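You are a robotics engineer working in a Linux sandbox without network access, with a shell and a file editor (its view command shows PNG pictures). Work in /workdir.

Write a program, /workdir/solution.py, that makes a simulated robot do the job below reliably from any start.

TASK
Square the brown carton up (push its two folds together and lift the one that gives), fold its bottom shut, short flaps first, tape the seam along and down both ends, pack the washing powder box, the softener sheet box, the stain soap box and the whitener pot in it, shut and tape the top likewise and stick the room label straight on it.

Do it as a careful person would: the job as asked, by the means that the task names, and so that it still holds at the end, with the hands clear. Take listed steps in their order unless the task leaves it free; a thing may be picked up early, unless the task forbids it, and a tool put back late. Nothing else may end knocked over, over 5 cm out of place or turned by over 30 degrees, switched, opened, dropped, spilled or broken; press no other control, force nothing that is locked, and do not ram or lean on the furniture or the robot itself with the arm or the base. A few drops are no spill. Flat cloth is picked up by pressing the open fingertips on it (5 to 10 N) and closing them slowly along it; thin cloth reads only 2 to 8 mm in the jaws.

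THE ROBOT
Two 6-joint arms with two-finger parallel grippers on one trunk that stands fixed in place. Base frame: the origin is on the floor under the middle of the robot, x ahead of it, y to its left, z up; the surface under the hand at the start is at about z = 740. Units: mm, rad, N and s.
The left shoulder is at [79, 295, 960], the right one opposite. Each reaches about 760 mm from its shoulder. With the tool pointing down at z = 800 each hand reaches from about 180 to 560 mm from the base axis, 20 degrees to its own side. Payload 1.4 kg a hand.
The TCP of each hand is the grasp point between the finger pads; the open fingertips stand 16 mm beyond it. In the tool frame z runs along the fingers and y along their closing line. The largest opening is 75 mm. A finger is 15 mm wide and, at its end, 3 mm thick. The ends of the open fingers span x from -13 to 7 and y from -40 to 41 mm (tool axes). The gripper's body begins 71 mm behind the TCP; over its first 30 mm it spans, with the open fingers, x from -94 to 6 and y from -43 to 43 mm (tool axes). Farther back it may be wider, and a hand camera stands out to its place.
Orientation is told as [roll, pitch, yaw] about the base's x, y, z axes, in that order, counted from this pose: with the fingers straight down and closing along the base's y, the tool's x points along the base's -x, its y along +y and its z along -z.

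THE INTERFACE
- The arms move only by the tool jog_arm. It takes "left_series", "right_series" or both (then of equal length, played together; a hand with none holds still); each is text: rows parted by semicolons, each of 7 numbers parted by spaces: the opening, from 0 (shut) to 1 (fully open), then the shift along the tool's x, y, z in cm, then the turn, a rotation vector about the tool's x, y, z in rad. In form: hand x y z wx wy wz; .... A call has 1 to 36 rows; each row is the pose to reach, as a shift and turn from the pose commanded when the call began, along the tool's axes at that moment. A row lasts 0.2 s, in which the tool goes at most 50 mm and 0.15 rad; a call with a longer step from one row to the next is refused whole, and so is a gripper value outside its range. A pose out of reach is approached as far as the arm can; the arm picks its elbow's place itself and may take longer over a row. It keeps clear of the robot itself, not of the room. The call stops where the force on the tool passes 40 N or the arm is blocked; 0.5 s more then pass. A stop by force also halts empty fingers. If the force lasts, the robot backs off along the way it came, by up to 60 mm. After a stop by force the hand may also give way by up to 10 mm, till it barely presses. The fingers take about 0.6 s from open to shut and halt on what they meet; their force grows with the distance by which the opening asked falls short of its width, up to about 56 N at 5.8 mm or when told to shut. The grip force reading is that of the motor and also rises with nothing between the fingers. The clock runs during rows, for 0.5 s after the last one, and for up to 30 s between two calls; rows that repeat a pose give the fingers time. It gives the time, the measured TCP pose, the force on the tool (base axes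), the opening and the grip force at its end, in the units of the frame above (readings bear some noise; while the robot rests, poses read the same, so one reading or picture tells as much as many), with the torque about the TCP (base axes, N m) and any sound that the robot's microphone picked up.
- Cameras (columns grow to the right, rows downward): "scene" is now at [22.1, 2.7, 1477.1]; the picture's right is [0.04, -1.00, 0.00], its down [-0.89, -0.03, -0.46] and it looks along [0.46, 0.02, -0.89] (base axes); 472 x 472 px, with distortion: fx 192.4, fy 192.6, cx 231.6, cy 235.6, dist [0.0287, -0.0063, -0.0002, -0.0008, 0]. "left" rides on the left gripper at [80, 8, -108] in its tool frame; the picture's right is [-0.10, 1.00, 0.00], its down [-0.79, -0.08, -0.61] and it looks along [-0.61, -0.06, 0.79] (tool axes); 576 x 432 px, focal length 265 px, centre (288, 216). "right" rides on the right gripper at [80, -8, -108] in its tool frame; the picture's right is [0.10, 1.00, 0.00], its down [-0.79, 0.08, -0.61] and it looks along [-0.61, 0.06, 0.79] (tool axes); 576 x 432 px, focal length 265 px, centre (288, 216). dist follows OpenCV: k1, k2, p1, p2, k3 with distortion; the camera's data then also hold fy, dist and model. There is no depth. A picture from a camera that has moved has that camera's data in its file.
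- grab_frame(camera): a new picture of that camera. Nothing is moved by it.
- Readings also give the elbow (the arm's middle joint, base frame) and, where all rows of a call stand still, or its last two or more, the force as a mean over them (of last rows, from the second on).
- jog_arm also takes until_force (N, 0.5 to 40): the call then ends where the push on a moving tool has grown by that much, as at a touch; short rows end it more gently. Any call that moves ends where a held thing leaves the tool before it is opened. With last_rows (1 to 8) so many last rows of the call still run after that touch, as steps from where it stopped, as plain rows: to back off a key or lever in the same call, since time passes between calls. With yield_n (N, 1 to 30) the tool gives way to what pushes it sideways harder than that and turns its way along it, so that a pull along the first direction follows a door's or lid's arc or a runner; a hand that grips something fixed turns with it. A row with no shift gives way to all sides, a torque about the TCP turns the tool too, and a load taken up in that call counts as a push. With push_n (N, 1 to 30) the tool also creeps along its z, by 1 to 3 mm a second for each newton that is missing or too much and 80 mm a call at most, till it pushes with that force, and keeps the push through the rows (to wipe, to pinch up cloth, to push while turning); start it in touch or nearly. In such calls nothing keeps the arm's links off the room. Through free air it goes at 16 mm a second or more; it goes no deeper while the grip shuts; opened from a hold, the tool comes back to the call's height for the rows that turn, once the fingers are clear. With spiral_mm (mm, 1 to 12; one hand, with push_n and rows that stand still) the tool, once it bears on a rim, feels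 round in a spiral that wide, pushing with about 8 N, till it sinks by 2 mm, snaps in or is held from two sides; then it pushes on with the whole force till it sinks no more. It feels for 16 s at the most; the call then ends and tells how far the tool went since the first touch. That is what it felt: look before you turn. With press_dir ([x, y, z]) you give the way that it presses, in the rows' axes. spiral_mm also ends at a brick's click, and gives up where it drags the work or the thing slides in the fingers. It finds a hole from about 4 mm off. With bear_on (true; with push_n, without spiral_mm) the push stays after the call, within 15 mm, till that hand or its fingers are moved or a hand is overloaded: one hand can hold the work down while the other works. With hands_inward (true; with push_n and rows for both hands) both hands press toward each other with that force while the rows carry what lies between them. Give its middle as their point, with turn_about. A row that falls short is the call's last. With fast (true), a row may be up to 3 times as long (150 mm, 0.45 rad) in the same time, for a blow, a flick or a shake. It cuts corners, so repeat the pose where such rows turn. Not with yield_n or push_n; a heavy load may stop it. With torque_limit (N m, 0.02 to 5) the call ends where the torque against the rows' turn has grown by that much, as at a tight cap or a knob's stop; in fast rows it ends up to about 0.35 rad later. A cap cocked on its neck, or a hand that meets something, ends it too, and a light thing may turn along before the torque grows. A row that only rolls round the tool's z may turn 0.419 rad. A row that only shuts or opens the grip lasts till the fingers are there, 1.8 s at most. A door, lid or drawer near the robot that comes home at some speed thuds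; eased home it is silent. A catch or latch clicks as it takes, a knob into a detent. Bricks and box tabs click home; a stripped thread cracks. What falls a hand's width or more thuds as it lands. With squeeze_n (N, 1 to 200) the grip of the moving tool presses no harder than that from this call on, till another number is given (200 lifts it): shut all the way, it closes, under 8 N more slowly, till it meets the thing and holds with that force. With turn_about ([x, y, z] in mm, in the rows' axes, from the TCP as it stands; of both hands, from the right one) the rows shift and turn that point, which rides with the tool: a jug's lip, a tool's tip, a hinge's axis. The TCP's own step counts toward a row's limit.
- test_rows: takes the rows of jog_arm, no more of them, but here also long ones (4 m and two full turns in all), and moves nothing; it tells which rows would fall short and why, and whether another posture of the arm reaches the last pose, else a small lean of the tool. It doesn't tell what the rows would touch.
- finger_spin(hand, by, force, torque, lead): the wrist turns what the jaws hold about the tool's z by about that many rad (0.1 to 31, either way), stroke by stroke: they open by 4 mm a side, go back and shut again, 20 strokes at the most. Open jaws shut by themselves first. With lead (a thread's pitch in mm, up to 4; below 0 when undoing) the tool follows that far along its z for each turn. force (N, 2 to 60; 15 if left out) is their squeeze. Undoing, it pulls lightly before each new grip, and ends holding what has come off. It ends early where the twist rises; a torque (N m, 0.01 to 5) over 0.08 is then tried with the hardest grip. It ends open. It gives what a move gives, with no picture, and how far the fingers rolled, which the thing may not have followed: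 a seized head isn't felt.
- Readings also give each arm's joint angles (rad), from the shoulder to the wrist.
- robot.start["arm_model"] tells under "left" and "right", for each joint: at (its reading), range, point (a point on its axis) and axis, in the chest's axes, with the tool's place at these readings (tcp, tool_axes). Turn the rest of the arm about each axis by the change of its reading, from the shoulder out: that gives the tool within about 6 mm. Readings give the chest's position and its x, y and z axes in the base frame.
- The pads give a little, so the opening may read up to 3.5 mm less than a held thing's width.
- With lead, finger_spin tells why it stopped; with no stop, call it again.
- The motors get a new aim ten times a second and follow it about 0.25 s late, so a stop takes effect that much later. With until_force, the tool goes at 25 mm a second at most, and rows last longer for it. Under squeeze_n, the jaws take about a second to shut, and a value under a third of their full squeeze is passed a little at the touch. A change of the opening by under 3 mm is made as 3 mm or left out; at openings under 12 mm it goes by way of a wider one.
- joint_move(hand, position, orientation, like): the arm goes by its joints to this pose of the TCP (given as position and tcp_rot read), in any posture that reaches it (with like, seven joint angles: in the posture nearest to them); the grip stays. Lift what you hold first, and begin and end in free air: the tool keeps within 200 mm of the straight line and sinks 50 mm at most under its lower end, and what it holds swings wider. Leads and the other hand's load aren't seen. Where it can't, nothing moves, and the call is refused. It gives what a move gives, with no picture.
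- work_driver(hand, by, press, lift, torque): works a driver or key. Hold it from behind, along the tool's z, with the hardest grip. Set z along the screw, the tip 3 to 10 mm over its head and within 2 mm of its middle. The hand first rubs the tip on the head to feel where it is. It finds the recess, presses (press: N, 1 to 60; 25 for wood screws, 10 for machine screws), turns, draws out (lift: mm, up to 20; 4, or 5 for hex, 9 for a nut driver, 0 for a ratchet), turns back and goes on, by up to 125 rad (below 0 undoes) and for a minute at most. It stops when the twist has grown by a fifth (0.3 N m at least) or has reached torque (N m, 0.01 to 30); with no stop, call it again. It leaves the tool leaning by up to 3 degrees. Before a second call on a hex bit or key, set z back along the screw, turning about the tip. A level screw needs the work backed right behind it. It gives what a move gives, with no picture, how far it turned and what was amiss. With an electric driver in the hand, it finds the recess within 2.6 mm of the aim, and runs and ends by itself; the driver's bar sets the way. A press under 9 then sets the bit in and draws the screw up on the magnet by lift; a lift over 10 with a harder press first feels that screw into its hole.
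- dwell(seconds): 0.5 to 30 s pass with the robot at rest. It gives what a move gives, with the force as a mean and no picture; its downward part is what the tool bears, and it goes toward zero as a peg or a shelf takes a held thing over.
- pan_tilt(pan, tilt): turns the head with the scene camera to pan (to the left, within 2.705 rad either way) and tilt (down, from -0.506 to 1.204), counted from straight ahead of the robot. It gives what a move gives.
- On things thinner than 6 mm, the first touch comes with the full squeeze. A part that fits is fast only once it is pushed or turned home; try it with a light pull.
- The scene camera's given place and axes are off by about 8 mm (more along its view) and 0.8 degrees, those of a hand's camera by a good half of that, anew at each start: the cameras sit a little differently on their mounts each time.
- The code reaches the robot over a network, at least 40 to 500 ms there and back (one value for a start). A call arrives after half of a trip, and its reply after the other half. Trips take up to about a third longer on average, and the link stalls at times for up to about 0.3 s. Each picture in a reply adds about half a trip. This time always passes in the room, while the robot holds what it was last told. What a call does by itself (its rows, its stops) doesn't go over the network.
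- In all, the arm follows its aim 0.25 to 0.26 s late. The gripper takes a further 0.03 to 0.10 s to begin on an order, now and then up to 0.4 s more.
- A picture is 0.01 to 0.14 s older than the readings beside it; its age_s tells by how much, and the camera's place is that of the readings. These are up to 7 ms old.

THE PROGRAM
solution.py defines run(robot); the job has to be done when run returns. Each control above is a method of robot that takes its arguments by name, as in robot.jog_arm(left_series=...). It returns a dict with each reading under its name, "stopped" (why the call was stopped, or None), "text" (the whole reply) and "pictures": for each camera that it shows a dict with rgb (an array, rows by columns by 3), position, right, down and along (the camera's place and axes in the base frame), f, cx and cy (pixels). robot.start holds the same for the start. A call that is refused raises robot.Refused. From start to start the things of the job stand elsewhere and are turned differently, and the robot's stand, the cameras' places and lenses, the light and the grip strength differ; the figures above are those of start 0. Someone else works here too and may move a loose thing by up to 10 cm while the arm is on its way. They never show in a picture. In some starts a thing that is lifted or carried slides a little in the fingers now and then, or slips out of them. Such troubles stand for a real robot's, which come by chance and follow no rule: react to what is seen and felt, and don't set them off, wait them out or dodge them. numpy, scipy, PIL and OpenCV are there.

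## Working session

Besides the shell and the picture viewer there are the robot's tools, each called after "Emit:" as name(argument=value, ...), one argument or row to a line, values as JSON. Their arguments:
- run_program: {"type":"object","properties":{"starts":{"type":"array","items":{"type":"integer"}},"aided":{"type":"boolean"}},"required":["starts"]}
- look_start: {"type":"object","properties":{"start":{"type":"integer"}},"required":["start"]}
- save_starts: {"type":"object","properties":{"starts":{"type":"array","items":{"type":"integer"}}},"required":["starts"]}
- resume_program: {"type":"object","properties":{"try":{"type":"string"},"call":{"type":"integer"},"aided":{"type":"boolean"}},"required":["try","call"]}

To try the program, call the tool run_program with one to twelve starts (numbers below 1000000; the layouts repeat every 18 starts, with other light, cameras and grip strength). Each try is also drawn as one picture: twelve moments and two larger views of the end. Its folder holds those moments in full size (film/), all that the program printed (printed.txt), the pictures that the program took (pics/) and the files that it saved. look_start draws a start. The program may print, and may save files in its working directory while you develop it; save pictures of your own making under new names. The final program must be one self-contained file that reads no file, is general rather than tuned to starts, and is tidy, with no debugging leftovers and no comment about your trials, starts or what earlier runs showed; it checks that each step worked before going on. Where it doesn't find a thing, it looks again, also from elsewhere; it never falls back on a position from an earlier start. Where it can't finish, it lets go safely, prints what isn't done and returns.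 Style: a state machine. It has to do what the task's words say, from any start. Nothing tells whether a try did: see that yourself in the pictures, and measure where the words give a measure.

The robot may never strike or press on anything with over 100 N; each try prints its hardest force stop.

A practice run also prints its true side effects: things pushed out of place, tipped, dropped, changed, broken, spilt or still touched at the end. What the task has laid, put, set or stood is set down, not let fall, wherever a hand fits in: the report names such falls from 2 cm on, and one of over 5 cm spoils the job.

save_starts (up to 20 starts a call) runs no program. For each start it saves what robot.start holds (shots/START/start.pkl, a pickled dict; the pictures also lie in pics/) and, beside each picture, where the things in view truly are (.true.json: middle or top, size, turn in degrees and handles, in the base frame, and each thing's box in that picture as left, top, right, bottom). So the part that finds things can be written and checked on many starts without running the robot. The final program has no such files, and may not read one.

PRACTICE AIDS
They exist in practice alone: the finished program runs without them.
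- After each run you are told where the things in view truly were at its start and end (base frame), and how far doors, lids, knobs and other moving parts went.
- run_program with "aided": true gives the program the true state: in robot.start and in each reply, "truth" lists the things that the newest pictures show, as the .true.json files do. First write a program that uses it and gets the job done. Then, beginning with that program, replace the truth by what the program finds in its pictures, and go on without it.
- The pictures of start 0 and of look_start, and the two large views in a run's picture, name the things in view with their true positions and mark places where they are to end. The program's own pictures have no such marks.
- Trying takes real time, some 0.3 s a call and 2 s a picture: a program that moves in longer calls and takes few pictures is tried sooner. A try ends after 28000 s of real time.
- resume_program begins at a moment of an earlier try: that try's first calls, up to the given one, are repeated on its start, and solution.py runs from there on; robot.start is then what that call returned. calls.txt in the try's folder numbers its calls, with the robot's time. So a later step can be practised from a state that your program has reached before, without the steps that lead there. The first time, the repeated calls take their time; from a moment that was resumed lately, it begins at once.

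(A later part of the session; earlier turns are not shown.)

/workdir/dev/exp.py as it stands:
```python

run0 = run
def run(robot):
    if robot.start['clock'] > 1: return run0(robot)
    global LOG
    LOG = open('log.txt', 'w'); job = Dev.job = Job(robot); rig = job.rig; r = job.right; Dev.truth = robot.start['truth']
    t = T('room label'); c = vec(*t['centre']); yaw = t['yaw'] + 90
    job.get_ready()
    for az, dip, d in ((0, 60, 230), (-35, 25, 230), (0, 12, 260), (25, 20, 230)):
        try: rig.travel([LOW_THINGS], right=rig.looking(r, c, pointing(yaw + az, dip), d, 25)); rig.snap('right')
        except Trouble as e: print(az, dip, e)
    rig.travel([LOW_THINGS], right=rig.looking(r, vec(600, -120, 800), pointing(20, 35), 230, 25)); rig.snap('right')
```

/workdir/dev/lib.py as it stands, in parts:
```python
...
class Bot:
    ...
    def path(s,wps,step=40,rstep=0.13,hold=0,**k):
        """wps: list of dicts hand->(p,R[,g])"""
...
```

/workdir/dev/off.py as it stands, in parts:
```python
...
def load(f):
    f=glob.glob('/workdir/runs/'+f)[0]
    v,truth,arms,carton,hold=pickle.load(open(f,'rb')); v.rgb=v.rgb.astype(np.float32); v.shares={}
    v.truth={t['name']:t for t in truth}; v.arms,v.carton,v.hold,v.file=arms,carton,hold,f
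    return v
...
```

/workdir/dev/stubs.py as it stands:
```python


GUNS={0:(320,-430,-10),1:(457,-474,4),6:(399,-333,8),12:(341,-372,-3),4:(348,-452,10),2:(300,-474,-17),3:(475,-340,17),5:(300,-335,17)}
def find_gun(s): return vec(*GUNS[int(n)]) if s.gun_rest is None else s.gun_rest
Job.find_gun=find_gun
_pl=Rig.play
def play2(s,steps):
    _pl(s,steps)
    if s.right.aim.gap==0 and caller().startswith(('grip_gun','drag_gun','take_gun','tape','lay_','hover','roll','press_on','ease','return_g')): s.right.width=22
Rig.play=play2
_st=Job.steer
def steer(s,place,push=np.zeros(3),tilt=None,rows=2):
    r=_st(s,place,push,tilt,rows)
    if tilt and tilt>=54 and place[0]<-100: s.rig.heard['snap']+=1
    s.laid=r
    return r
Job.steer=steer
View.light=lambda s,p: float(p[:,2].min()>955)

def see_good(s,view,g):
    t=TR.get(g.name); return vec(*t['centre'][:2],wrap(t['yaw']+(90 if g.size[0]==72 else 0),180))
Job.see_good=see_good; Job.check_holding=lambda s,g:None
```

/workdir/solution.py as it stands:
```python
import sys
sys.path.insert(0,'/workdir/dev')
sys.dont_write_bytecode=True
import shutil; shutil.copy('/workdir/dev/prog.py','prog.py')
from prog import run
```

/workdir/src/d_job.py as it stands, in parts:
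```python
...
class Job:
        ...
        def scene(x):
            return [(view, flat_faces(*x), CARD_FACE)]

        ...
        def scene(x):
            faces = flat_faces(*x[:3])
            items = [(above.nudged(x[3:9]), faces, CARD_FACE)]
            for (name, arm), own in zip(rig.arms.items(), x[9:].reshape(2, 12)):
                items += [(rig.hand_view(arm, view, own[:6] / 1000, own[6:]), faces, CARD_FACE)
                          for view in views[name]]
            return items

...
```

```bash
cd /workdir && ls runs/113_start4 runs/113_start4/film runs/113_start4/pics | head -60; python dev/lg.py runs/113_start4 fold_long_top_flaps 40 | cut -c1-330; cat dev/lg.py
```

```text
runs/113_start4:
calls.txt
ck_297_stow_good.pkl
ck_297_stow_good.sig
ck_309_pick_good.pkl
ck_309_pick_good.sig
ck_317_stow_good.pkl
ck_317_stow_good.sig
ck_329_pick_good.pkl
ck_329_pick_good.sig
ck_338_stow_good.pkl
ck_338_stow_good.sig
ck_351_pick_good.pkl
ck_351_pick_good.sig
ck_360_stow_good.pkl
ck_360_stow_good.sig
ck_373_shut_top.pkl
ck_373_shut_top.sig
ck_382_fold_short_top_flaps.pkl
ck_382_fold_short_top_flaps.sig
ck_422_fold_long_top_flaps.pkl
ck_422_fold_long_top_flaps.sig
data.pkl
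film
film.png
fit_288_01_see_good.jpg
fit_288_02_see_good.jpg
fit_288_03_see_good.jpg
fit_288_04_see_good.jpg
fit_290_05_see_good.jpg
fit_309_06_see_carto.jpg
fit_311_07_see_good.jpg
fit_329_08_see_carto.jpg
fit_331_09_see_good.jpg
fit_351_10_see_carto.jpg
fit_353_11_see_good.jpg
fit_373_12_see_carto.jpg
fit_382_13_see_carto.jpg
fit_422_14_see_carto.jpg
log.txt
pics
printed.txt
prog.py
solution.py
view_288_scene.pkl
view_290_left.pkl
view_308_left.pkl
view_309_scene.pkl
view_311_left.pkl
view_328_left.pkl
view_329_scene.pkl
view_331_left.pkl
view_350_left.pkl
view_351_scene.pkl
view_353_left.pkl
view_372_left.pkl
view_373_scene.pkl
view_381_left.pkl
view_382_scene.pkl
view_422_scene.pkl
"""lg.py RUN STEP [n lines] [skip]: compact log"""
import sys,re,glob
f=glob.glob('/workdir/runs/*%s/log.txt'%sys.argv[1])[-1]; L=open(f).read().split('\n')
i=[k for k,l in enumerate(L) if l.startswith('==') and sys.argv[2] in l]; i=i[0] if i else 0
n=int(sys.argv[3]) if len(sys.argv)>3 else 40; i+=int(sys.argv[4]) if len(sys.argv)>4 else 0
for l in L[i:i+n]:
    if "['taken']" in l: continue
    l=re.sub(r' [a-z]Bf=(89|90)| lw=89| t90','',l) if 'tf=' in l else l
    print(re.sub(r' r\d+ ',' ',re.sub(r'^(\d+) \w+:\d+',r'\1',l)).replace('mid','')[:230])Traceback (most recent call last):
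  File "/workdir/dev/lg.py", line 3, in <module>
    f=glob.glob('/workdir/runs/*%s/log.txt'%sys.argv[1])[-1]; L=open(f).read().split('\n')
      ~~~~~~~~~~~~~~~~~~~~~~~~~~~~~~~~~~~~~~~~~~~~~~~~~~^^^^
IndexError: list index out of range
```

```bash
cd /workdir && cat dev/build.py && cat dev/dry2.py | head -120 && ls dev
```

```text
"""build.py [final | STOP_AT] [exp]: writes solution.py"""
import sys,glob
src=''.join(open(f).read() for f in sorted(glob.glob('/workdir/src/[a-y]_*.py')))
args=sys.argv[1:]; exp=open('/workdir/dev/exp.py').read() if 'exp' in args else ''
arg=([a for a in args if a!='exp']+[''])[0]
if arg=='final': out=src+open('/workdir/src/z_run.py').read()
else:
    open('/workdir/dev/prog.py','w').write(src+open('/workdir/dev/harness.py').read().replace('@STOP@',arg)+exp)
    out="import sys\nsys.path.insert(0,'/workdir/dev')\nsys.dont_write_bytecode=True\nimport shutil; shutil.copy('/workdir/dev/prog.py','prog.py')\nfrom prog import run\n"
open('/workdir/solution.py','w').write(out)
"""dry2.py start [first step]: geometric dry run; the arms do as told and things are where they are expected"""
import os,sys,pickle,json,glob; os.environ['DRY']='1'; sys.dont_write_bytecode=True; sys.path.insert(0,'/workdir/dev')
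import prog; from prog import *
n=sys.argv[1] if len(sys.argv)>1 else '0'
class Fake:
    class Refused(Exception): pass
    def __init__(s): s.start=pickle.load(open(f'/workdir/shots/{n}/start.pkl','rb')); s.t=0
    def __getattr__(s,c):
        def f(**k):
            s.t+=k.get('seconds',.65)+.2*max(k.get(h+'_series','').count(';')+1 for h in ('left','right')); Dev.clock=s.t
            return dict(text='clock',stopped=None,pictures=s.start['pictures'])
        return f
_p=Rig.play
def play(s,steps):
    _p(s,steps)
    for a in s.arms.values(): a.q=joints_for(a.side,a.aim.p,a.aim.R)[0]-a.offset+PLAY*a.way; a.width=a.aim.gap or 2.6
Rig.play=play
rb=Fake(); TR={t['name']:t for f in glob.glob(f'/workdir/shots/{n}/pics/*true.json') for t in json.load(open(f))['things']}
def find_flat(s,v):
    if s.spot is not None: return vec(400,-60,0)
    c=TR.get('brown carton',dict(centre=[470,-60,0],yaw=-90)); a=c['yaw']+90; return np.r_[(vec(*c['centre'])-75*rz(a)[:,1])[:2],a]
Job.find_flat=find_flat; Job.map_table=lambda s,v:setattr(s.rig,'fixed',[PLATFORM,MAST,Block(vec(550,-60,740)+ry(40)@vec(40,0,160),ry(40),vec(40,270,170))])
prog.fingertips=lambda v:np.zeros((2,2)); prog.best_overlap=lambda s,c:min(c,key=norm)
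if os.path.exists('/workdir/dev/stubs.py'): exec(open('/workdir/dev/stubs.py').read())
os.chdir('/tmp'); run(rb)
__pycache__
build.py
col.py
dry.py
dry2.py
exp.py
fit.py
gun.py
harness.py
lg.py
lib.py
lib0.py
mont.py
off.py
prog.py
st.py
stubs.py
tl.py
vis.py
```

```bash
cd /workdir && python dev/lg.py 113_start4 fold_short_top_flaps 70 28; cat dev/harness.py; cat dev/stubs.py
```

```text
410 r[498,-69,821] e[19,8,16] w75 F8 l[318,66,812] e[-12,7,-11] w54 F5 (390,-19,790) y-21 ltf=105 rtf=132
411 r[483,-75,801] e[10,3,5] w55 F7 l[318,66,813] e[-14,8,-12] w54 F6 (393,-21,790) y-20 ltf=105 rtf=138
412 r[482,-74,803] e[4,2,3] w40 F9 l[322,67,813] e[-13,9,-13] w54 F8 (394,-21,790) y-20 ltf=104 rtf=141
  # 413 ['stopped in row 2 (right hand): the held thing left the tool; the commanded pose is now the measured one']
414 r[486,-76,807] e[1,-1,6] w24 F11 l[321,68,813] e[-13,11,-13] w54 F7 (391,-20,790) y-20 ltf=105 rtf=155
415 r[487,-75,808] e[-2,-2,7] w24 F11 l[321,68,813] e[-14,12,-15] w54 F9 (392,-19,790) y-20 ltf=104 rtf=154
416 dwell  (392,-19,790) y-20 ltf=104 rtf=154
417 l[323,66,816] e[3,3,0] w75 F7 r[487,-71,816] e[-5,0,0] w74 F5 (393,-19,790) y-20 ltf=93 rtf=123
418 l[346,45,914] e[4,6,-4] w75 F5 r[466,-52,937] e[-3,-5,-9] w74 F8 (393,-19,790) y-20 ltf=61 rtf=93
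419 joint_move  
420 joint_move  
   fit see_carto:1232 [-17.   21.2 -17.9   0. ] 73 / 85 F(431,76,790) L(297,74,790) y-34 ltf=61 rtf=93
   seen [387.6  17.6 792. ] yaw -33.5 corner 90.0 [58,90,0,0] wash[403,45,763]y-37t0 soft[364,-13,760]y-33t0 stai[371,-13,786]y56t0 whit[402,46,799]y-5t0
== 422 fold_long_top_flaps clock 761
423 l[349,113,931] e[-2,0,-4] w75 F4 r[294,-52,899] e[-3,0,-3] w2 F4 (389,11,790) y-34 ltf=61 rtf=93
424 l[356,110,871] e[-6,5,-9] w75 F4 (389,11,790) y-34 ltf=61 rtf=93
425 l[356,110,852] e[-7,4,-10] w75 F6 (389,11,790) y-34 ltf=70 rtf=93
426 l[359,109,837] e[-10,7,-15] w75 F6 (389,11,790) y-34 ltf=95 rtf=93
427 l[358,109,826] e[-13,10,-19] w75 F10 (390,11,790) y-34 ltf=111 rtf=93
428 l[356,108,824] e[-14,17,-25] w54 F4 (390,11,790) y-34 ltf=113 rtf=93
429 r[307,-34,894] e[-2,-2,-4] w2 F6 l[356,106,824] e[-13,12,-21] w54 F7 (390,11,790) y-34 ltf=113 rtf=93
430 r[316,-24,896] e[-1,-2,-4] w2 F7 l[353,105,823] e[-16,9,-22] w54 F6 (390,11,790) y-34 ltf=113 rtf=93
431 r[322,-14,897] e[-1,-4,-2] w2 F10 l[353,104,824] e[-18,6,-23] w54 F8 (390,12,790) y-34 btf=11 ltf=113 rtf=93
432 r[323,-9,879] e[-7,-9,-15] w2 F12 l[357,108,824] e[-17,8,-23] w54 F7 (394,18,790) y-35 btf=13 ltf=112 rtf=93
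433 r[320,-11,853] e[-20,-25,-38] w2 F13 l[359,112,824] e[-14,12,-23] w54 F5 (398,23,790) y-34 btf=6 ltf=112 rtf=93
TROUBLE something is in the way of a hand


# ================================================================ practice harness
import glob, os, pickle, sys, time, traceback
np.set_printoptions(precision=1, suppress=True, linewidth=220)
DRY = bool(os.environ.get('DRY'))
STOP_AT = os.environ.get('STOP_AT') or '@STOP@'
LOG = None
def log(*a):
    print(*a, file=LOG, flush=True)
class Dev:
    loud = not os.environ.get('FROM')
    n = 0; truth = []; pics = 0; job = None; clock = 0; reply = None; step = ''; data = []
def T(name):
    for t in Dev.truth:
        if t['name'] in (name, 'brown carton ' + name): return t
def carton_text():
    o = []; head = ''
    for t in Dev.truth:
        n = t['name']
        if n.startswith('brown carton ') and 'now' in t:
            k = ''.join(w[0] if w != 'bottom' else 'B' for w in n.split()[2:]); v = t['now']
            if k == 'bw': k, v = 'lw', 180 - v
            if k == 'rw': k = 'lw'
            if abs(v) > 2.5 and not any(x.startswith(k + '=') for x in o): o.append('%s=%d' % (k, v))
    f, b, l, r = T('brown carton'), T('back wall'), T('left wall'), T('right wall')
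    if f and b: head = 'mid(%d,%d,%d)' % tuple((vec(*f['centre']) + vec(*b['centre'])) / 2)
    elif l and r: head = 'mid(%d,%d,%d)' % tuple((vec(*l['centre']) + vec(*r['centre'])) / 2)
    else: head = ' '.join('%s(%d,%d,%d)' % (k, *t['centre']) for k, t in zip('FBLR', (f, b, l, r)) if t)
    if f: head += ' y%d t%d' % (f['yaw'], f['tilt'])
    return head + ' ' + ' '.join(sorted(o))
def true_gun(model):
    t = T('red tape gun')
    if not t or 'handles' not in t: return None
    from scipy.optimize import least_squares
    c, h = vec(*t['centre']), vec(*t['handles'][0])
    def f(w):
        R = from_rotvec(w) @ model.R
        return np.r_[c + R @ vec(-93, -17.5, 0) - h, 2 * (np.degrees(np.arccos(np.clip(R[2, 2], -1, 1))) - t['tilt']), w * 3]
    return Aim(c, from_rotvec(least_squares(f, np.zeros(3)).x) @ model.R)
def ints(v): return str(np.round(v).astype(int).tolist()).replace(' ', '')
def pushed(arm, point):
    places, axes, p, R = chain(arm.side, arm.q + arm.offset); now = Aim(p, R)
    tau = STIFFNESS * (joints_for(arm.side, *arm.sent)[0] - arm.q - arm.friction * arm.way) - (axes * np.cross(now.at(arm.weight_at) - places, arm.weight * UP)).sum(1) / 1000
    J = np.cross(axes, now.at(point) - places) / 1000; w = 1 / (STIFFNESS * arm.friction)
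    return np.linalg.lstsq(np.vstack([J * w[:, None], np.eye(3) / 10]), np.r_[tau * w, 0, 0, 0], rcond=None)[0]
def gun_text():
    job = Dev.job; arm = job.right; g = arm.now().carry(job.hold); t = true_gun(g); C = job.carton; a = arm.aim.carry(job.hold)
    loc = lambda p: (p - C.centre) @ C.R - LID * UP
    s = 'G%s b%.0f roll%.0f f%s' % (ints(job.roller_now()), np.degrees(np.arctan2(-g.R[2, 0], g.R[2, 1])), -np.degrees(np.arcsin((t or g).R[2, 2])), ints(pushed(arm, job.hold.at(ROLLER)) @ C.R))
    if t: s += ' true%s' % ints(loc(t.at(ROLLER)))
    return s
def caller():
    for f in traceback.extract_stack()[::-1]:
        if f.name in vars(Job) and f.name not in ('steer',) and not f.name.startswith('_'): return '%s:%d' % (f.name[:9], f.lineno)
    return 'exp'
_call = Rig.call
def call(self, control, **a):
    r = _call(self, control, **a); Dev.n += 1
    if 'truth' in r: Dev.truth = r['truth']
    if 'left_position' in r: Dev.reply = {k: v for k, v in r.items() if k not in ('pictures', 'truth')}; Dev.clock = r.get('clock', 0)
    extra = [l[:140] for l in r['text'].split('\n') if not l.startswith(('stops so far', 'clock', 'left_', 'right_', 'left joints', 'right joints', 'chest', 'head'))]
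    if control == 'jog_arm' and not DRY: Dev.pending = True
    Dev.last = control, [h for h in self.arms if h + '_series' in a], extra
    if control != 'jog_arm' and control != 'grab_frame' and not DRY: log(Dev.n, caller(), control, a.get('camera', ''), carton_text() if control == 'dwell' else '')
    elif extra and not DRY: log('  #', Dev.n, extra)
    return r
Rig.call = call
_play = Rig.play
def play(self, steps):
    if DRY: dry_check(self, steps)
    try: _play(self, steps)
    finally:
        if not DRY:
            for h in steps[0]:
                a = self.arms[h]; Dev.data.append((Dev.n, caller(), h, joints_for(a.side, *a.sent)[0], a.q.copy(), a.way.copy(), a.friction.copy(), a.aim.load.copy(), a.weight, a.force.copy(), len(steps)))
        if not DRY and not caller().startswith(('calibrate', 'park', 'stand_bac')):
            o = []
            for h in steps[0]:
                arm = self.arms[h]; n, a = arm.now(), arm.aim
                o.append('%s%s e%s r%.0f w%.0f F%.0f' % (h[0], np.round(n.at(TIP)).astype(int).tolist(), np.round(n.at(TIP) - a.at(TIP)).astype(int).tolist(), np.degrees(norm(to_rotvec(n.R @ a.R.T))), arm.width, norm(arm.force)))
            if Dev.job.hold is not None and 'right' in steps[0]: o[-1 if list(steps[0])[-1] == 'right' else 0] = gun_text()
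            log(Dev.n, caller(), *[x.replace(', ', ',') for x in o], carton_text())
Rig.play = play
def dry_check(rig, steps):
    job = Dev.job; o = []
    for h in steps[0]:
        arm = rig.arms[h]; m = [joints_for(arm.side, s[h].p, s[h].R)[1] for s in steps]; r = [min((b.distance(B[:, :3]) - B[:, 3]).min() for b in rig.fixed) for B in (arm.balls(s[h]) for s in steps)]
        if min(m) < .06: i = int(np.argmin(m)); o.append('%s ik %.2f@%d/%d %s' % (h[0], min(m), i, len(m), np.round(joints_for(arm.side, steps[i][h].p, steps[i][h].R)[0], 2).tolist()))
        if min(r) < 10: o.append('%s room %d' % (h[0], min(r)))
        if job.carton and os.environ.get('BOX'):
            r = [min((b.distance(B[:, :3]) - B[:, 3]).min() for b in job.carton.panels()[6:]) for B in (arm.balls(s[h]) for s in steps)]
            if min(r) < 10: o.append('%s box %d' % (h[0], min(r)))
    cur = {h: a.aim for h, a in rig.arms.items()}
    aa = min(ball_gap(*(rig.arms[h].balls({**cur, **s}[h]) for h in cur)) for s in steps[::2] + steps[-1:])
    if aa < 55: o.append('arms %d' % aa)
    if o and Dev.loud: print('   ', caller(), '; '.join(o))
_snap = Rig.snap
def snap(self, camera):
    v = _snap(self, camera)
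    if not DRY:
        w = copy.copy(v); w.rgb = v.rgb.astype(np.uint8)
        pickle.dump((w, Dev.truth, {h: a.now() for h, a in self.arms.items()}, Dev.job.carton, Dev.job.hold), open('view_%03d_%s.pkl' % (Dev.n, camera), 'wb'))
    return v
Rig.snap = snap
_plan = Rig.plan
def plan(self, goals, blocks):
    r = _plan(self, goals, blocks)
    if r[0] < 0: (print if DRY else log)('    plan', caller(), list(goals), 'spare %.0f' % r[0])
    return r
Rig.plan = plan
_fit = fit_outlines
def fit_outlines(scene, guess, *a, **k):
    if DRY: return Fit(np.array(guess, float), 100, 100)
    f = _fit(scene, guess, *a, **k); Dev.pics += 1; ims = []
    for view, faces, _ in scene(f.x)[:3]:
        im = cv2.resize(view.rgb[..., ::-1].astype(np.uint8), None, fx=2, fy=2, interpolation=cv2.INTER_CUBIC); P = view.project(np.vstack(faces)) * 2 + .5
        for q in faces: cv2.polylines(im, [np.int32((view.project(q) * 2 + .5) * 8)], True, (0, 255, 0), 1, cv2.LINE_AA, 3)
        c = np.clip((P.min(0) + P.max(0)) / 2, 0, im.shape[1::-1]); r = int(np.clip(np.ptp(P, axis=0).max() / 2 + 40, 110, 500))
        ims.append(cv2.resize(cv2.getRectSubPix(im, (2 * r, 2 * r), tuple(map(float, c))), (400, 400), interpolation=cv2.INTER_AREA))
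    cv2.imwrite('fit_%03d_%02d_%s.jpg' % (Dev.n, Dev.pics, caller().split(':')[0]), np.hstack(ims))
    log('   fit', caller(), f.x[:33], f.matched, '/', f.expected, carton_text()); return f
_see = Job.see_carton
def see_carton(self, *a, **k):
    c, f = _see(self, *a, **k)
    if not DRY: log('   seen', c.centre, 'yaw %.1f corner %.1f' % (heading(c.R[:, 1]) - 90, c.corner), ints(c.upper), goods_text() if self.packed else '')
    return c, f
Job.see_carton = see_carton
def goods_text(): return ' '.join('%s%s%s' % (t['name'][:4], ints(vec(*t['centre'])), 'y%dt%d' % (t['yaw'], t.get('tilt', 0))) for t in Dev.truth if t['name'] in [g.name for g in GOODS])
_sg = Job.see_good
def see_good(self, view, good):
    x = _sg(self, view, good); t = T(good.name); log('   good', good.name[:4], x, t and (t['centre'], t['yaw'])); return x
Job.see_good = see_good
def signature(r): return np.r_[r['clock'], r['left_joint angles'], r['right_joint angles']]
def run(robot):
    global LOG
    LOG = open('log.txt', 'w'); job = Dev.job = Job(robot); name = 'get_ready'; Dev.truth = robot.start.get('truth', [])
    if robot.start.get('clock', 0) > 1:
        sig = signature(robot.start); found = []
        for f in glob.glob('/workdir/runs/*/ck_*.sig'):
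            s = np.loadtxt(f); found.append((abs(s - sig)[1:].max() + abs(s - sig)[0] / 100, -os.path.getmtime(f), f))
        d, _, f = min(found); print('resume', f[14:], round(d, 3))
        name, Dev.n, state, rig = pickle.load(open(f[:-4] + '.pkl', 'rb')); rig['robot'] = robot
        job.rig.__dict__.update(rig); state = {k: v for k, v in state.items() if k in vars(job)}; job.__dict__.update(state); [(a.read(robot.start), a.__dict__.setdefault('extra', np.zeros(3)), a.__dict__.setdefault('work_point', None)) for a in job.rig.arms.values()]; job.left, job.right = job.rig.left, job.rig.right
        if isinstance(job.rig.heard, list): job.rig.heard = Counter(); name = {'tape_seam': 'tape_far_end'}.get(name, name)
    step = getattr(job, {'pack': 'pick_good'}.get(name, name)); t0 = time.time(); marks = []
    while step and step.__name__ != STOP_AT:
        Dev.loud |= step.__name__ == os.environ.get('FROM')
        log('==', Dev.n, step.__name__, 'clock %.0f' % Dev.clock); marks.append('%s@%d' % (step.__name__, Dev.n))
        try: step = job.advance(step) if hasattr(job, 'advance') else step()
        except Trouble as t: print('TROUBLE', Dev.n, step.__name__, t, carton_text()); log('TROUBLE', t); break
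        if step and Dev.reply and not DRY:
            f = 'ck_%03d_%s' % (Dev.n, step.__name__); np.savetxt(f + '.sig', signature(Dev.reply))
            pickle.dump((step.__name__, Dev.n, {k: v for k, v in vars(job).items() if k not in ('rig', 'left', 'right', 'brace')}, {k: v for k, v in vars(job.rig).items() if k != 'robot'}), open(f + '.pkl', 'wb'))
    if not DRY: pickle.dump(Dev.data, open('data.pkl', 'wb'))
    print(' '.join(marks), 'end@%d' % Dev.n, 'clock %.0f real %.0f' % (Dev.clock, time.time() - t0), carton_text())


GUNS={0:(320,-430,-10),1:(457,-474,4),6:(399,-333,8),12:(341,-372,-3),4:(348,-452,10),2:(300,-474,-17),3:(475,-340,17),5:(300,-335,17)}
def find_gun(s): return vec(*GUNS[int(n)]) if s.gun_rest is None else s.gun_rest
Job.find_gun=find_gun
_pl=Rig.play
def play2(s,steps):
    _pl(s,steps)
    if s.right.aim.gap==0 and caller().startswith(('grip_gun','drag_gun','take_gun','tape','lay_','hover','roll','press_on','ease','return_g')): s.right.width=22
Rig.play=play2
_st=Job.steer
def steer(s,place,push=np.zeros(3),tilt=None,rows=2):
    r=_st(s,place,push,tilt,rows)
    if tilt and tilt>=54 and place[0]<-100: s.rig.heard['snap']+=1
    s.laid=r
    return r
Job.steer=steer
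View.light=lambda s,p: float(p[:,2].min()>955)

def see_good(s,view,g):
    t=TR.get(g.name); return vec(*t['centre'][:2],wrap(t['yaw']+(90 if g.size[0]==72 else 0),180))
Job.see_good=see_good; Job.check_holding=lambda s,g:None
```

View /workdir/runs/113_start4/film.png

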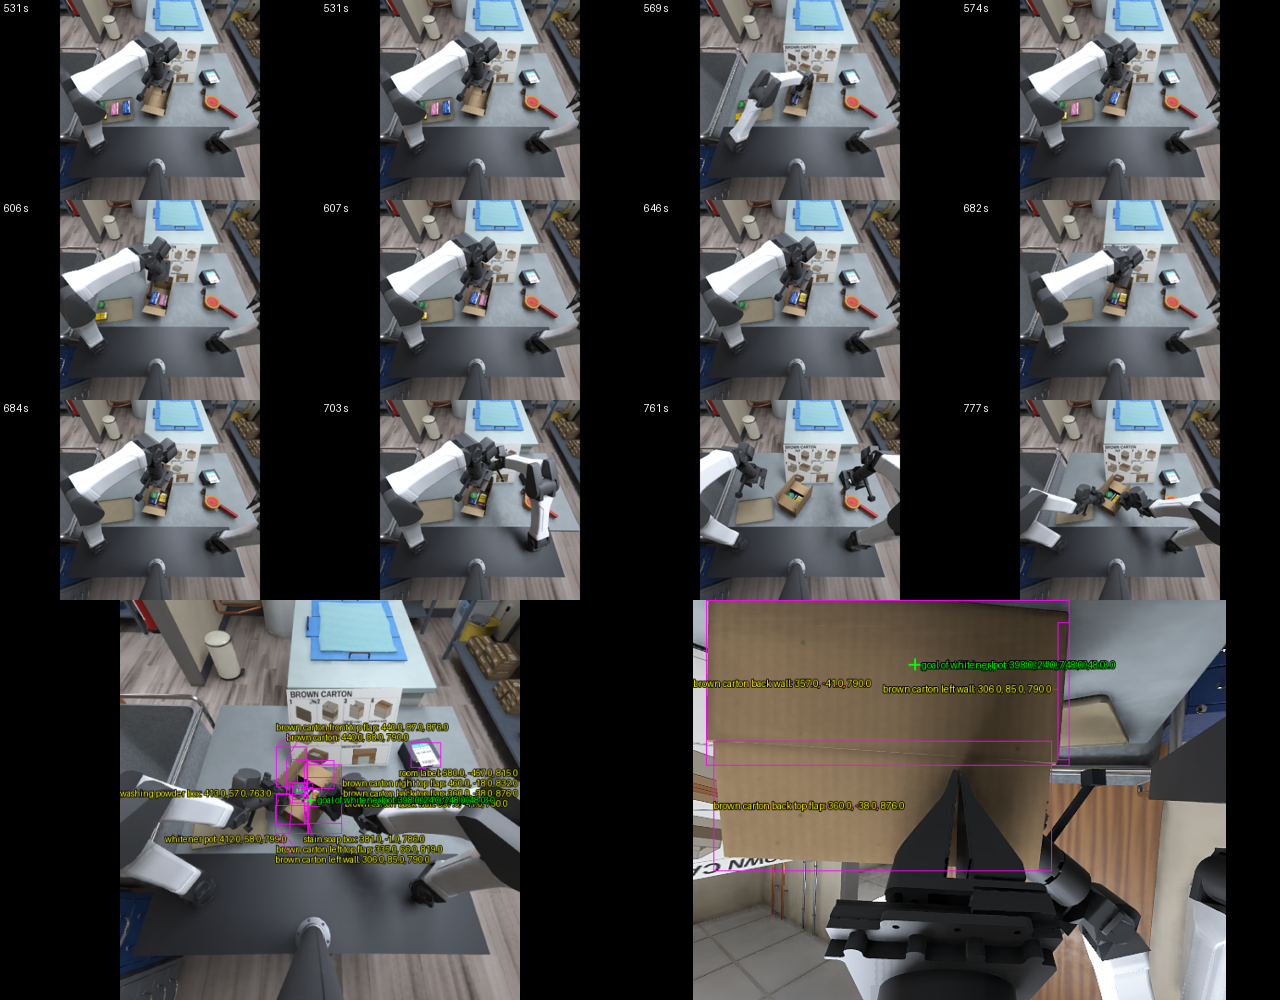

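```bash
cd /workdir && nproc && sed -n '1,/^class Carton/p' src/b_see.py; python - <<'E'
import json,glob
for n in (0,1,2,3,4,5,6,12):
    for f in glob.glob(f'shots/{n}/pics/*scene*true.json'):
        for t in json.load(open(f))['things']:
            if 'label' in t['name'] or 'feed' in t['name']: print(n,t)
E
```

```text
2

# ---------------------------------------------------------------- pictures

# Colours are log(red / green) and log(blue / green), counted from the table's grey.
BROWN, RED, ORANGE = (0.21, -0.28), (0.78, -0.06), (0.56, -0.51)
BLUE, PINK, YELLOW, GREEN = (-0.4, 0.5), (0.45, 0.25), (0.17, -1.3), (-0.75, -0.52)
CARD_FACE, PRINTED = 'lit card', 'lit, with white print'


class View:
    """A picture with its camera; hidden marks the pixels in which the robot sees itself."""

    def __init__(self, picture):
        self.rgb = picture['rgb'].astype(np.float32)
        self.position = vec(*picture['position'])
        self.axes = np.column_stack([picture['right'], picture['down'], picture['along']])
        self.focal = vec(picture['f'], picture.get('fy', picture['f']))
        self.middle = vec(picture['cx'], picture['cy'])
        self.dist = vec(*picture.get('dist', np.zeros(5)))
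        self.from_above = self.position[2] > 1400
        self.hidden = np.zeros(self.rgb.shape[:2], np.uint8)
        self.white = np.full(3, 150.0)
        self.shares = {}

    def posed(self, position, axes):
        view = copy.copy(self)
        view.position, view.axes = position, axes
        return view

    def nudged(self, by):
        """With the camera shifted (mm) and turned (mrad) along its own axes."""
        return self.posed(self.position + self.axes @ by[:3], self.axes @ from_rotvec(by[3:] / 1000))

    def depth(self, points):
        return (points - self.position) @ self.axes[:, 2]

    def project(self, points):
        local = (np.atleast_2d(points) - self.position) @ self.axes
        x, y = (local[:, :2] / np.maximum(local[:, 2:], 5)).T
        if self.dist.any():
            k1, k2, p1, p2, _ = self.dist
            r2 = np.minimum(x * x + y * y, 4)
            gain = 1 + k1 * r2 + k2 * r2 * r2
            x, y = (x * gain + 2 * p1 * x * y + p2 * (r2 + 2 * x * x),
                    y * gain + p1 * (r2 + 2 * y * y) + 2 * p2 * x * y)
        return self.middle + self.focal * np.column_stack([x, y])

    def on_level(self, pixels, z):
        """Where the rays through these pixels meet the height z."""
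        flat = ((np.atleast_2d(pixels) - self.middle) / self.focal).reshape(-1, 1, 2)
        flat = cv2.undistortPoints(flat, np.eye(3), self.dist).reshape(-1, 2)
        rays = np.column_stack([flat, np.ones(len(flat))]) @ self.axes.T
        return self.position + rays * (z - self.position[2]) / np.minimum(rays[:, 2:], -1e-3)

    def paint(self, faces):
        mask = np.zeros(self.hidden.shape, np.uint8)
        for face in faces:
            cv2.fillConvexPoly(mask, np.round(self.project(face) * 8).astype(np.int32), 1, shift=3)
        return mask

    def hide(self, solids, margin):
        for points in solids:
            points = points[self.depth(points) > 15]
            if len(points) > 2:
                cv2.fillConvexPoly(self.hidden, cv2.convexHull(self.project(points).astype(np.int32)), 1)
        self.hidden = cv2.dilate(self.hidden, np.ones((2 * margin + 1,) * 2, np.uint8))

    def sample(self, image, pixels, outside=0.0):
        return map_coordinates(image, [pixels[..., 1], pixels[..., 0]], order=1, cval=outside, output=np.float32)

    def sees(self, points):
        return (self.sample(self.hidden, self.project(points), 1) < 0.01) & (self.depth(points) > 15)

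    def table_colours(self):
        points = grid(range(230, 700, 10), range(-450, 450, 10), [TABLE])
        pixels = self.project(points[self.sees(points)]).astype(int)
        return self.rgb[pixels[:, 1], pixels[:, 0]]

    def chroma(self):
        logs = np.log(self.rgb / self.white.astype(np.float32) + 0.05)
        return logs[..., ::2] - logs[..., 1:2]

    def brightness(self):
        return (self.rgb / self.white.astype(np.float32)).mean(2)

    def light(self, points):
        return float(np.median(self.sample(self.brightness(), self.project(points))))

    def likeness(self, colour, slack):
        chroma, strength = self.chroma(), norm(colour)
        along = chroma @ vec(*colour) / strength
        across = np.abs(chroma @ vec(-colour[1], colour[0])) / strength
        share = np.clip(along / strength, 0, 1) * np.clip(2 - across / (0.04 + slack * np.abs(along)), 0, 1)
        return share * np.clip(6.5 - 3 * along / strength, 0, 1) if colour == BROWN else share

    def share(self, colour):
        """How much of a colour each pixel has, from 0 to about 1."""
        if colour not in self.shares:
            if colour == CARD_FACE:
                share = self.share(BROWN) * np.minimum(self.brightness(), 1)
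            elif colour[0] == PRINTED:
                share, light = self.likeness(colour[1], 0.4), (self.rgb / self.white).max(2)
                share = share * np.clip(2.5 * light / np.percentile(np.r_[light[share > 0.8], 1], 70) - 1, 0, 1)
                share = np.clip(np.maximum(1.3 * share, (self.brightness() - 1.05) / 0.35), 0, 1)
            else:
                share = self.likeness(colour, 0.25)
            self.shares[colour] = share.astype(np.float32)
        return self.shares[colour]

    def patches(self, colour, z, least):
        """The patches of a colour that cover at least so many mm2 at height z, as points on that level."""
        mask = ((self.share(colour) > 0.6) & (self.hidden == 0)).astype(np.uint8)
        count, labels, stats, _ = cv2.connectedComponentsWithStats(mask, connectivity=4)
        found = []
        for label in np.nonzero(stats[1:, cv2.CC_STAT_AREA] >= 12)[0] + 1:
            points = self.on_level(np.argwhere(labels == label)[:, ::-1].astype(float), z)
            middle = points.mean(0)
            area = cv2.contourArea(cv2.convexHull(points[:, :2].astype(np.float32)))
            if area >= least and 120 < middle[0] < 800 and abs(middle[1]) < 650:
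                found.append((area, points))
        return [points for _, points in sorted(found, key=lambda item: -item[0])]


def table_grey(views):
    """The colour that the bare table has in these pictures of one camera."""
    colours = np.vstack([view.table_colours() for view in views])
    colours = colours[(colours.mean(1) > 80) & (colours.mean(1) < 225)]
    chroma = np.log(colours[:, ::2] + 1) - np.log(colours[:, 1:2] + 1)
    centre = vec(-0.06, 0.03)
    for radius in (0.2, 0.15, 0.08, 0.05, 0.04):
        near = np.linalg.norm(chroma - centre, axis=1) < radius
        centre = chroma[near].mean(0)
    return np.median(colours[near], axis=0)


class Edges:
    """Points on the outline of some faces, each paired with the nearest edge of a colour in the picture."""

    def __init__(self, view, faces, colour, reach):
        corners = view.project(np.vstack(faces))
        spots, first = [], 0
        for face in faces:
            for i in range(len(face)):
                a, b = first + i, first + (i + 1) % len(face)
                count = int(np.clip(norm(corners[b] - corners[a]) / 6, 1, 20))
                spots += [(a, b, (k + 0.5) / count) for k in range(count)]
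            first += len(face)
        a, b, t = np.array(spots).T
        self.a, self.b, self.t = a.astype(int), b.astype(int), t[:, None]
        pixels = self.pixels(view, faces)
        normal = (corners[self.b] - corners[self.a])[:, ::-1] * (1, -1)
        normal /= np.linalg.norm(normal, axis=1, keepdims=True) + 1e-9
        painted = view.paint(faces)
        ahead, behind = (view.sample(painted, pixels + s * normal, 1) for s in (2, -2))
        normal *= np.sign(behind - ahead)[:, None]
        keep = (np.minimum(ahead, behind) < 0.05) & (np.maximum(ahead, behind) > 0.5)
        keep &= view.sample(view.hidden, pixels, 1) < 0.01
        self.expected = int(keep.sum())

        steps = np.arange(-reach - 2, reach + 2.1, 0.5)
        lines = pixels[:, None] + steps[:, None] * normal[:, None]
        fall = -2 * gaussian_filter1d(view.sample(view.share(colour), lines), 2, axis=1, order=1)
        fall[view.sample(view.hidden, lines + 2 * normal[:, None], 1) > 0.01] = 0
        best = 3 + (fall * np.exp(-0.5 * (steps / reach) ** 2))[:, 3:-3].argmax(1)
        before, peak, after = (fall[np.arange(len(best)), best + k] for k in (-1, 0, 1))
        keep &= (peak > 0.07) & (peak >= before) & (peak >= after) & (before * after > 0)
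        offset = steps[best] + 0.25 * (before - after) / np.minimum(before - 2 * peak + after, -1e-9)
        self.a, self.b, self.t, self.normal = self.a[keep], self.b[keep], self.t[keep], normal[keep]
        self.found = (pixels + offset[:, None] * normal)[keep]

    def pixels(self, view, faces):
        corners = np.vstack(faces)
        return view.project(corners[self.a] * (1 - self.t) + corners[self.b] * self.t)

    def misses(self, view, faces):
        return ((self.pixels(view, faces) - self.found) * self.normal).sum(1)


@dataclass
class Fit:
    x: np.ndarray
    matched: int
    expected: int

    def good(self, share=0.6, least=25):
        return self.matched >= max(least, share * self.expected)


def fit_outlines(scene, guess, spread, reaches, also=None):
    """Fit parameters x so that the outlines of scene(x), a list of (view, faces, colour), lie on the edges seen.

    spread is how far x may be from the guess, reaches are the search widths (px) of the rounds, and also(x)
    may give further misses.
    """
    guess, spread = np.asarray(guess, float), np.asarray(spread, float)
    x = guess.copy()
    for reach in reaches:
        edges = [Edges(*item, reach) for item in scene(x)]

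        def misses(values):
            parts = [e.misses(view, faces) for e, (view, faces, _) in zip(edges, scene(values))]
            return np.concatenate(parts + ([also(values)] if also else []))

        now = misses(x)
        slopes = np.column_stack([(misses(x + step) - now) * 100 for step in np.diag(spread) / 100])
        step, noise = np.zeros(len(x)), max(1.2, reach / 4)
        for _ in range(6):
            weights = 1 / (1 + ((now + slopes @ step) / noise) ** 2) / noise ** 2
            step = -np.linalg.solve(slopes.T @ (weights[:, None] * slopes) + np.eye(len(x)),
                                    slopes.T @ (weights * now) + (x - guess) / spread)
        x = x + step * spread
    return Fit(x, int((np.abs(misses(x)) < 1.6).sum()), sum(e.expected for e in edges))


def best_overlap(scene, candidates):
    """The candidate whose faces cover most of their colour and least else."""
    def gain(x):
        total = 0.0
        for view, faces, colour in scene(x):
            inside = (view.paint(faces) > view.hidden)
            total += (view.share(colour)[inside] - 0.5).sum() / view.focal[0] ** 2
        return total
    return max(candidates, key=gain)


def fingertips(views):
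    """The pixels of the two open fingertips, which stay dark in all pictures of one hand's camera."""
    brightest = np.max([view.rgb.mean(2) for view in views], axis=0)
    tips = []
    for left in (175, 321):
        window = brightest[150:225, left:left + 80]
        dark = window < (np.percentile(window, 70) + np.percentile(window, 4)) / 2
        labels = cv2.connectedComponents(dark.astype(np.uint8))[1]
        rows, columns = np.nonzero(labels == np.bincount(labels[-1], dark[-1]).argmax())
        tips.append((left + columns[rows <= rows.min() + 3].mean(), 150 + rows.min()))
    return np.array(tips)


# ---------------------------------------------------------------- shapes

LONG, SHORT, HEIGHT, FLAP, CARD = 220.0, 150.0, 96.0, 75.0, 3.3
NEAR, FAR, RIGHT, LEFT = range(4)


def placed(faces, origin, R):
    return [origin + face @ R.T for face in faces]


def strip(half, y0, z0, y1, z1):
    return np.array([(-half, y0, z0), (half, y0, z0), (half, y1, z1), (-half, y1, z1)])


FLAT_TOP = [strip(120, 182.5, 7.5, 36, 12.5), strip(123.5, 36, 12.5, -184, 12.5)]


def flat_faces(x, y, yaw):
    """The upper side of the flat carton; its short wall lies on the left."""
    return placed(FLAT_TOP, vec(x, y, TABLE), rz(yaw))


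def disc(centre, radius, z):
    return np.array([centre + (radius * cos(a), radius * sin(a), z) for a in range(0, 360, 15)])


def oblong(x0, y0, x1, y1, z):
    return np.array([(x0, y0, z), (x1, y0, z), (x1, y1, z), (x0, y1, z)], float)


def prism(top, depth):
    bottom = top - depth * UP
    return [top, bottom] + [np.array([top[i - 1], top[i], bottom[i], bottom[i - 1]]) for i in range(len(top))]


# The gun's x runs from its handle towards its roller, its z across the tape.
ROLLER, HUB, GUN_LEVEL = vec(141.5, -50.5, 0), vec(35.5, 8.5, 0), TABLE + 29
GUN_FACES = {RED: [disc(HUB, 37, 23.5)] + prism(oblong(-152, -27.7, -27, -6.3, 17.5), 35),
             ORANGE: prism(disc(HUB, 54, 24), 48)}
GUN_POINTS = np.vstack([disc(centre, radius, z)[::2] for centre, radius in ((HUB, 54), (ROLLER, 12)) for z in (-29, 29)]
                       + [grid((-153, -93, -33), (-29, -5), (-17, 17))])


def gun_scene(views, gun):
    return [(view, placed(faces, gun.p, gun.R), colour) for view in views for colour, faces in GUN_FACES.items()]


def lying_gun(x, y, yaw):
    return Aim(vec(x, y, GUN_LEVEL), rz(yaw))


@dataclass(frozen=True)
class Good:
    """A thing to be packed: its length, width and height, and the y and z of its foot's place in the carton."""
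    name: str
    colour: tuple
    size: tuple
    seat: tuple

    @property
    def round(self):
        return self.size[0] == self.size[1]

    def top(self):
        x, y, z = vec(*self.size) / 2
        return disc(np.zeros(3), x, z) if self.round else oblong(-x, -y, x, y, z)

    def corners(self):
        return np.vstack([self.top(), self.top() * (1, 1, -1)])

    def lying(self, x, y, yaw):
        return Aim(vec(x, y, TABLE + 4 + self.size[2] / 2), rz(yaw))


GOODS = (Good('washing powder box', BLUE, (100, 52, 32), (35, 0)),
         Good('softener sheet box', PINK, (95, 50, 26), (-33, 0)),
         Good('stain soap box', YELLOW, (72, 46, 26), (-33, 26)),
         Good('whitener pot', GREEN, (51, 51, 40), (34, 32)))


@dataclass
class Carton:
0 {'name': 'room label', 'centre': [550.0, -365.0, 815.0], 'size': [76.0, 114.0, 0.0], 'yaw': -108.0, 'tilt': 0, 'foot_top_z': [814.0, 816.0]}
1 {'name': 'room label', 'centre': [680.0, -435.0, 815.0], 'size': [76.0, 114.0, 0.0], 'yaw': -94.0, 'tilt': 0, 'foot_top_z': [814.0, 816.0]}
2 {'name': 'room label', 'centre': [631.0, -426.0, 815.0], 'size': [76.0, 114.0, 0.0], 'yaw': -95.0, 'tilt': 0, 'foot_top_z': [814.0, 816.0]}
3 {'name': 'room label', 'centre': [620.0, -360.0, 815.0], 'size': [76.0, 114.0, 0.0], 'yaw': -88.0, 'tilt': 0, 'foot_top_z': [814.0, 816.0], 'box': [315, 171, 341, 192]}
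4 {'name': 'room label', 'centre': [580.0, -457.0, 815.0], 'size': [76.0, 114.0, 0.0], 'yaw': -79.0, 'tilt': 0, 'foot_top_z': [814.0, 816.0]}
5 {'name': 'room label', 'centre': [691.0, -411.0, 815.0], 'size': [76.0, 114.0, 0.0], 'yaw': -71.0, 'tilt': 0, 'foot_top_z': [814.0, 816.0], 'box': [317, 219, 347, 242]}
6 {'name': 'room label', 'centre': [658.0, -393.0, 815.0], 'size': [76.0, 114.0, 0.0], 'yaw': -113.0, 'tilt': 0, 'foot_top_z': [814.0, 816.0]}
12 {'name': 'room label', 'centre': [576.0, -403.0, 815.0], 'size': [76.0, 114.0, 0.0], 'yaw': -82.0, 'tilt': 0, 'foot_top_z': [814.0, 816.0]}
```

```bash
cd /workdir && ls tmp | head -80; python - <<'E'
import cv2,json,glob,numpy as np,sys
sys.path.insert(0,'dev')
ims=[]
for n in (0,1,2,3,4,5,6,12):
    f=glob.glob(f'shots/{n}/pics/*scene.png')[0]; im=cv2.imread(f); c=json.load(open(f[:-4]+'.json'))
    t=[t for t in json.load(open(f[:-4]+'.true.json'))['things'] if 'label' in t['name']][0]
    d=np.array(t['centre'])-c['position']; z=d@c['along']; u=c['cx']+c['f']*(d@c['right'])/z; v=c['cy']+c['f']*(d@c['down'])/z
    ims.append(cv2.resize(cv2.getRectSubPix(im,(80,80),(float(u),float(v)+8)),(320,320),interpolation=cv2.INTER_CUBIC))
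cv2.imwrite('tmp/labels.png',np.vstack([np.hstack(ims[:4]),np.hstack(ims[4:])]))
E
```

```text
a.png
b.png
c.png
c_12_009_left.png
c_12_011_left.png
c_12_013_left.png
c_12_015_left.png
c_12_017_left.png
c_12_019_left.png
c_12_022_left.png
c_12_024_left.png
c_12_026_left.png
c_12_028_left.png
c_12_030_left.png
c_12_032_left.png
c_12_035_left.png
c_12_037_left.png
c_12_039_left.png
c_12_041_left.png
c_12_043_left.png
c_12_045_left.png
c_12_049_right.png
c_12_051_right.png
c_12_053_right.png
c_12_055_right.png
c_12_057_right.png
c_12_059_right.png
c_12_062_right.png
c_12_064_right.png
c_12_066_right.png
c_12_068_right.png
c_12_070_right.png
c_12_072_right.png
c_12_075_right.png
c_12_077_right.png
c_12_079_right.png
c_12_081_right.png
c_12_083_right.png
c_12_085_right.png
c_15_009_left.png
c_15_011_left.png
c_15_013_left.png
c_15_015_left.png
c_15_017_left.png
c_15_019_left.png
c_15_022_left.png
c_15_024_left.png
c_15_026_left.png
c_15_028_left.png
c_15_030_left.png
c_15_032_left.png
c_15_035_left.png
c_15_037_left.png
c_15_039_left.png
c_15_041_left.png
c_15_043_left.png
c_15_045_left.png
c_15_049_right.png
c_15_051_right.png
c_15_053_right.png
c_15_055_right.png
c_15_057_right.png
c_15_059_right.png
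c_15_062_right.png
c_15_064_right.png
c_15_066_right.png
c_15_068_right.png
c_15_070_right.png
c_15_072_right.png
c_15_075_right.png
c_15_077_right.png
c_15_079_right.png
c_15_081_right.png
c_15_083_right.png
c_15_085_right.png
c_4_009_left.png
c_4_011_left.png
c_4_013_left.png
c_4_015_left.png
c_4_017_left.png
```

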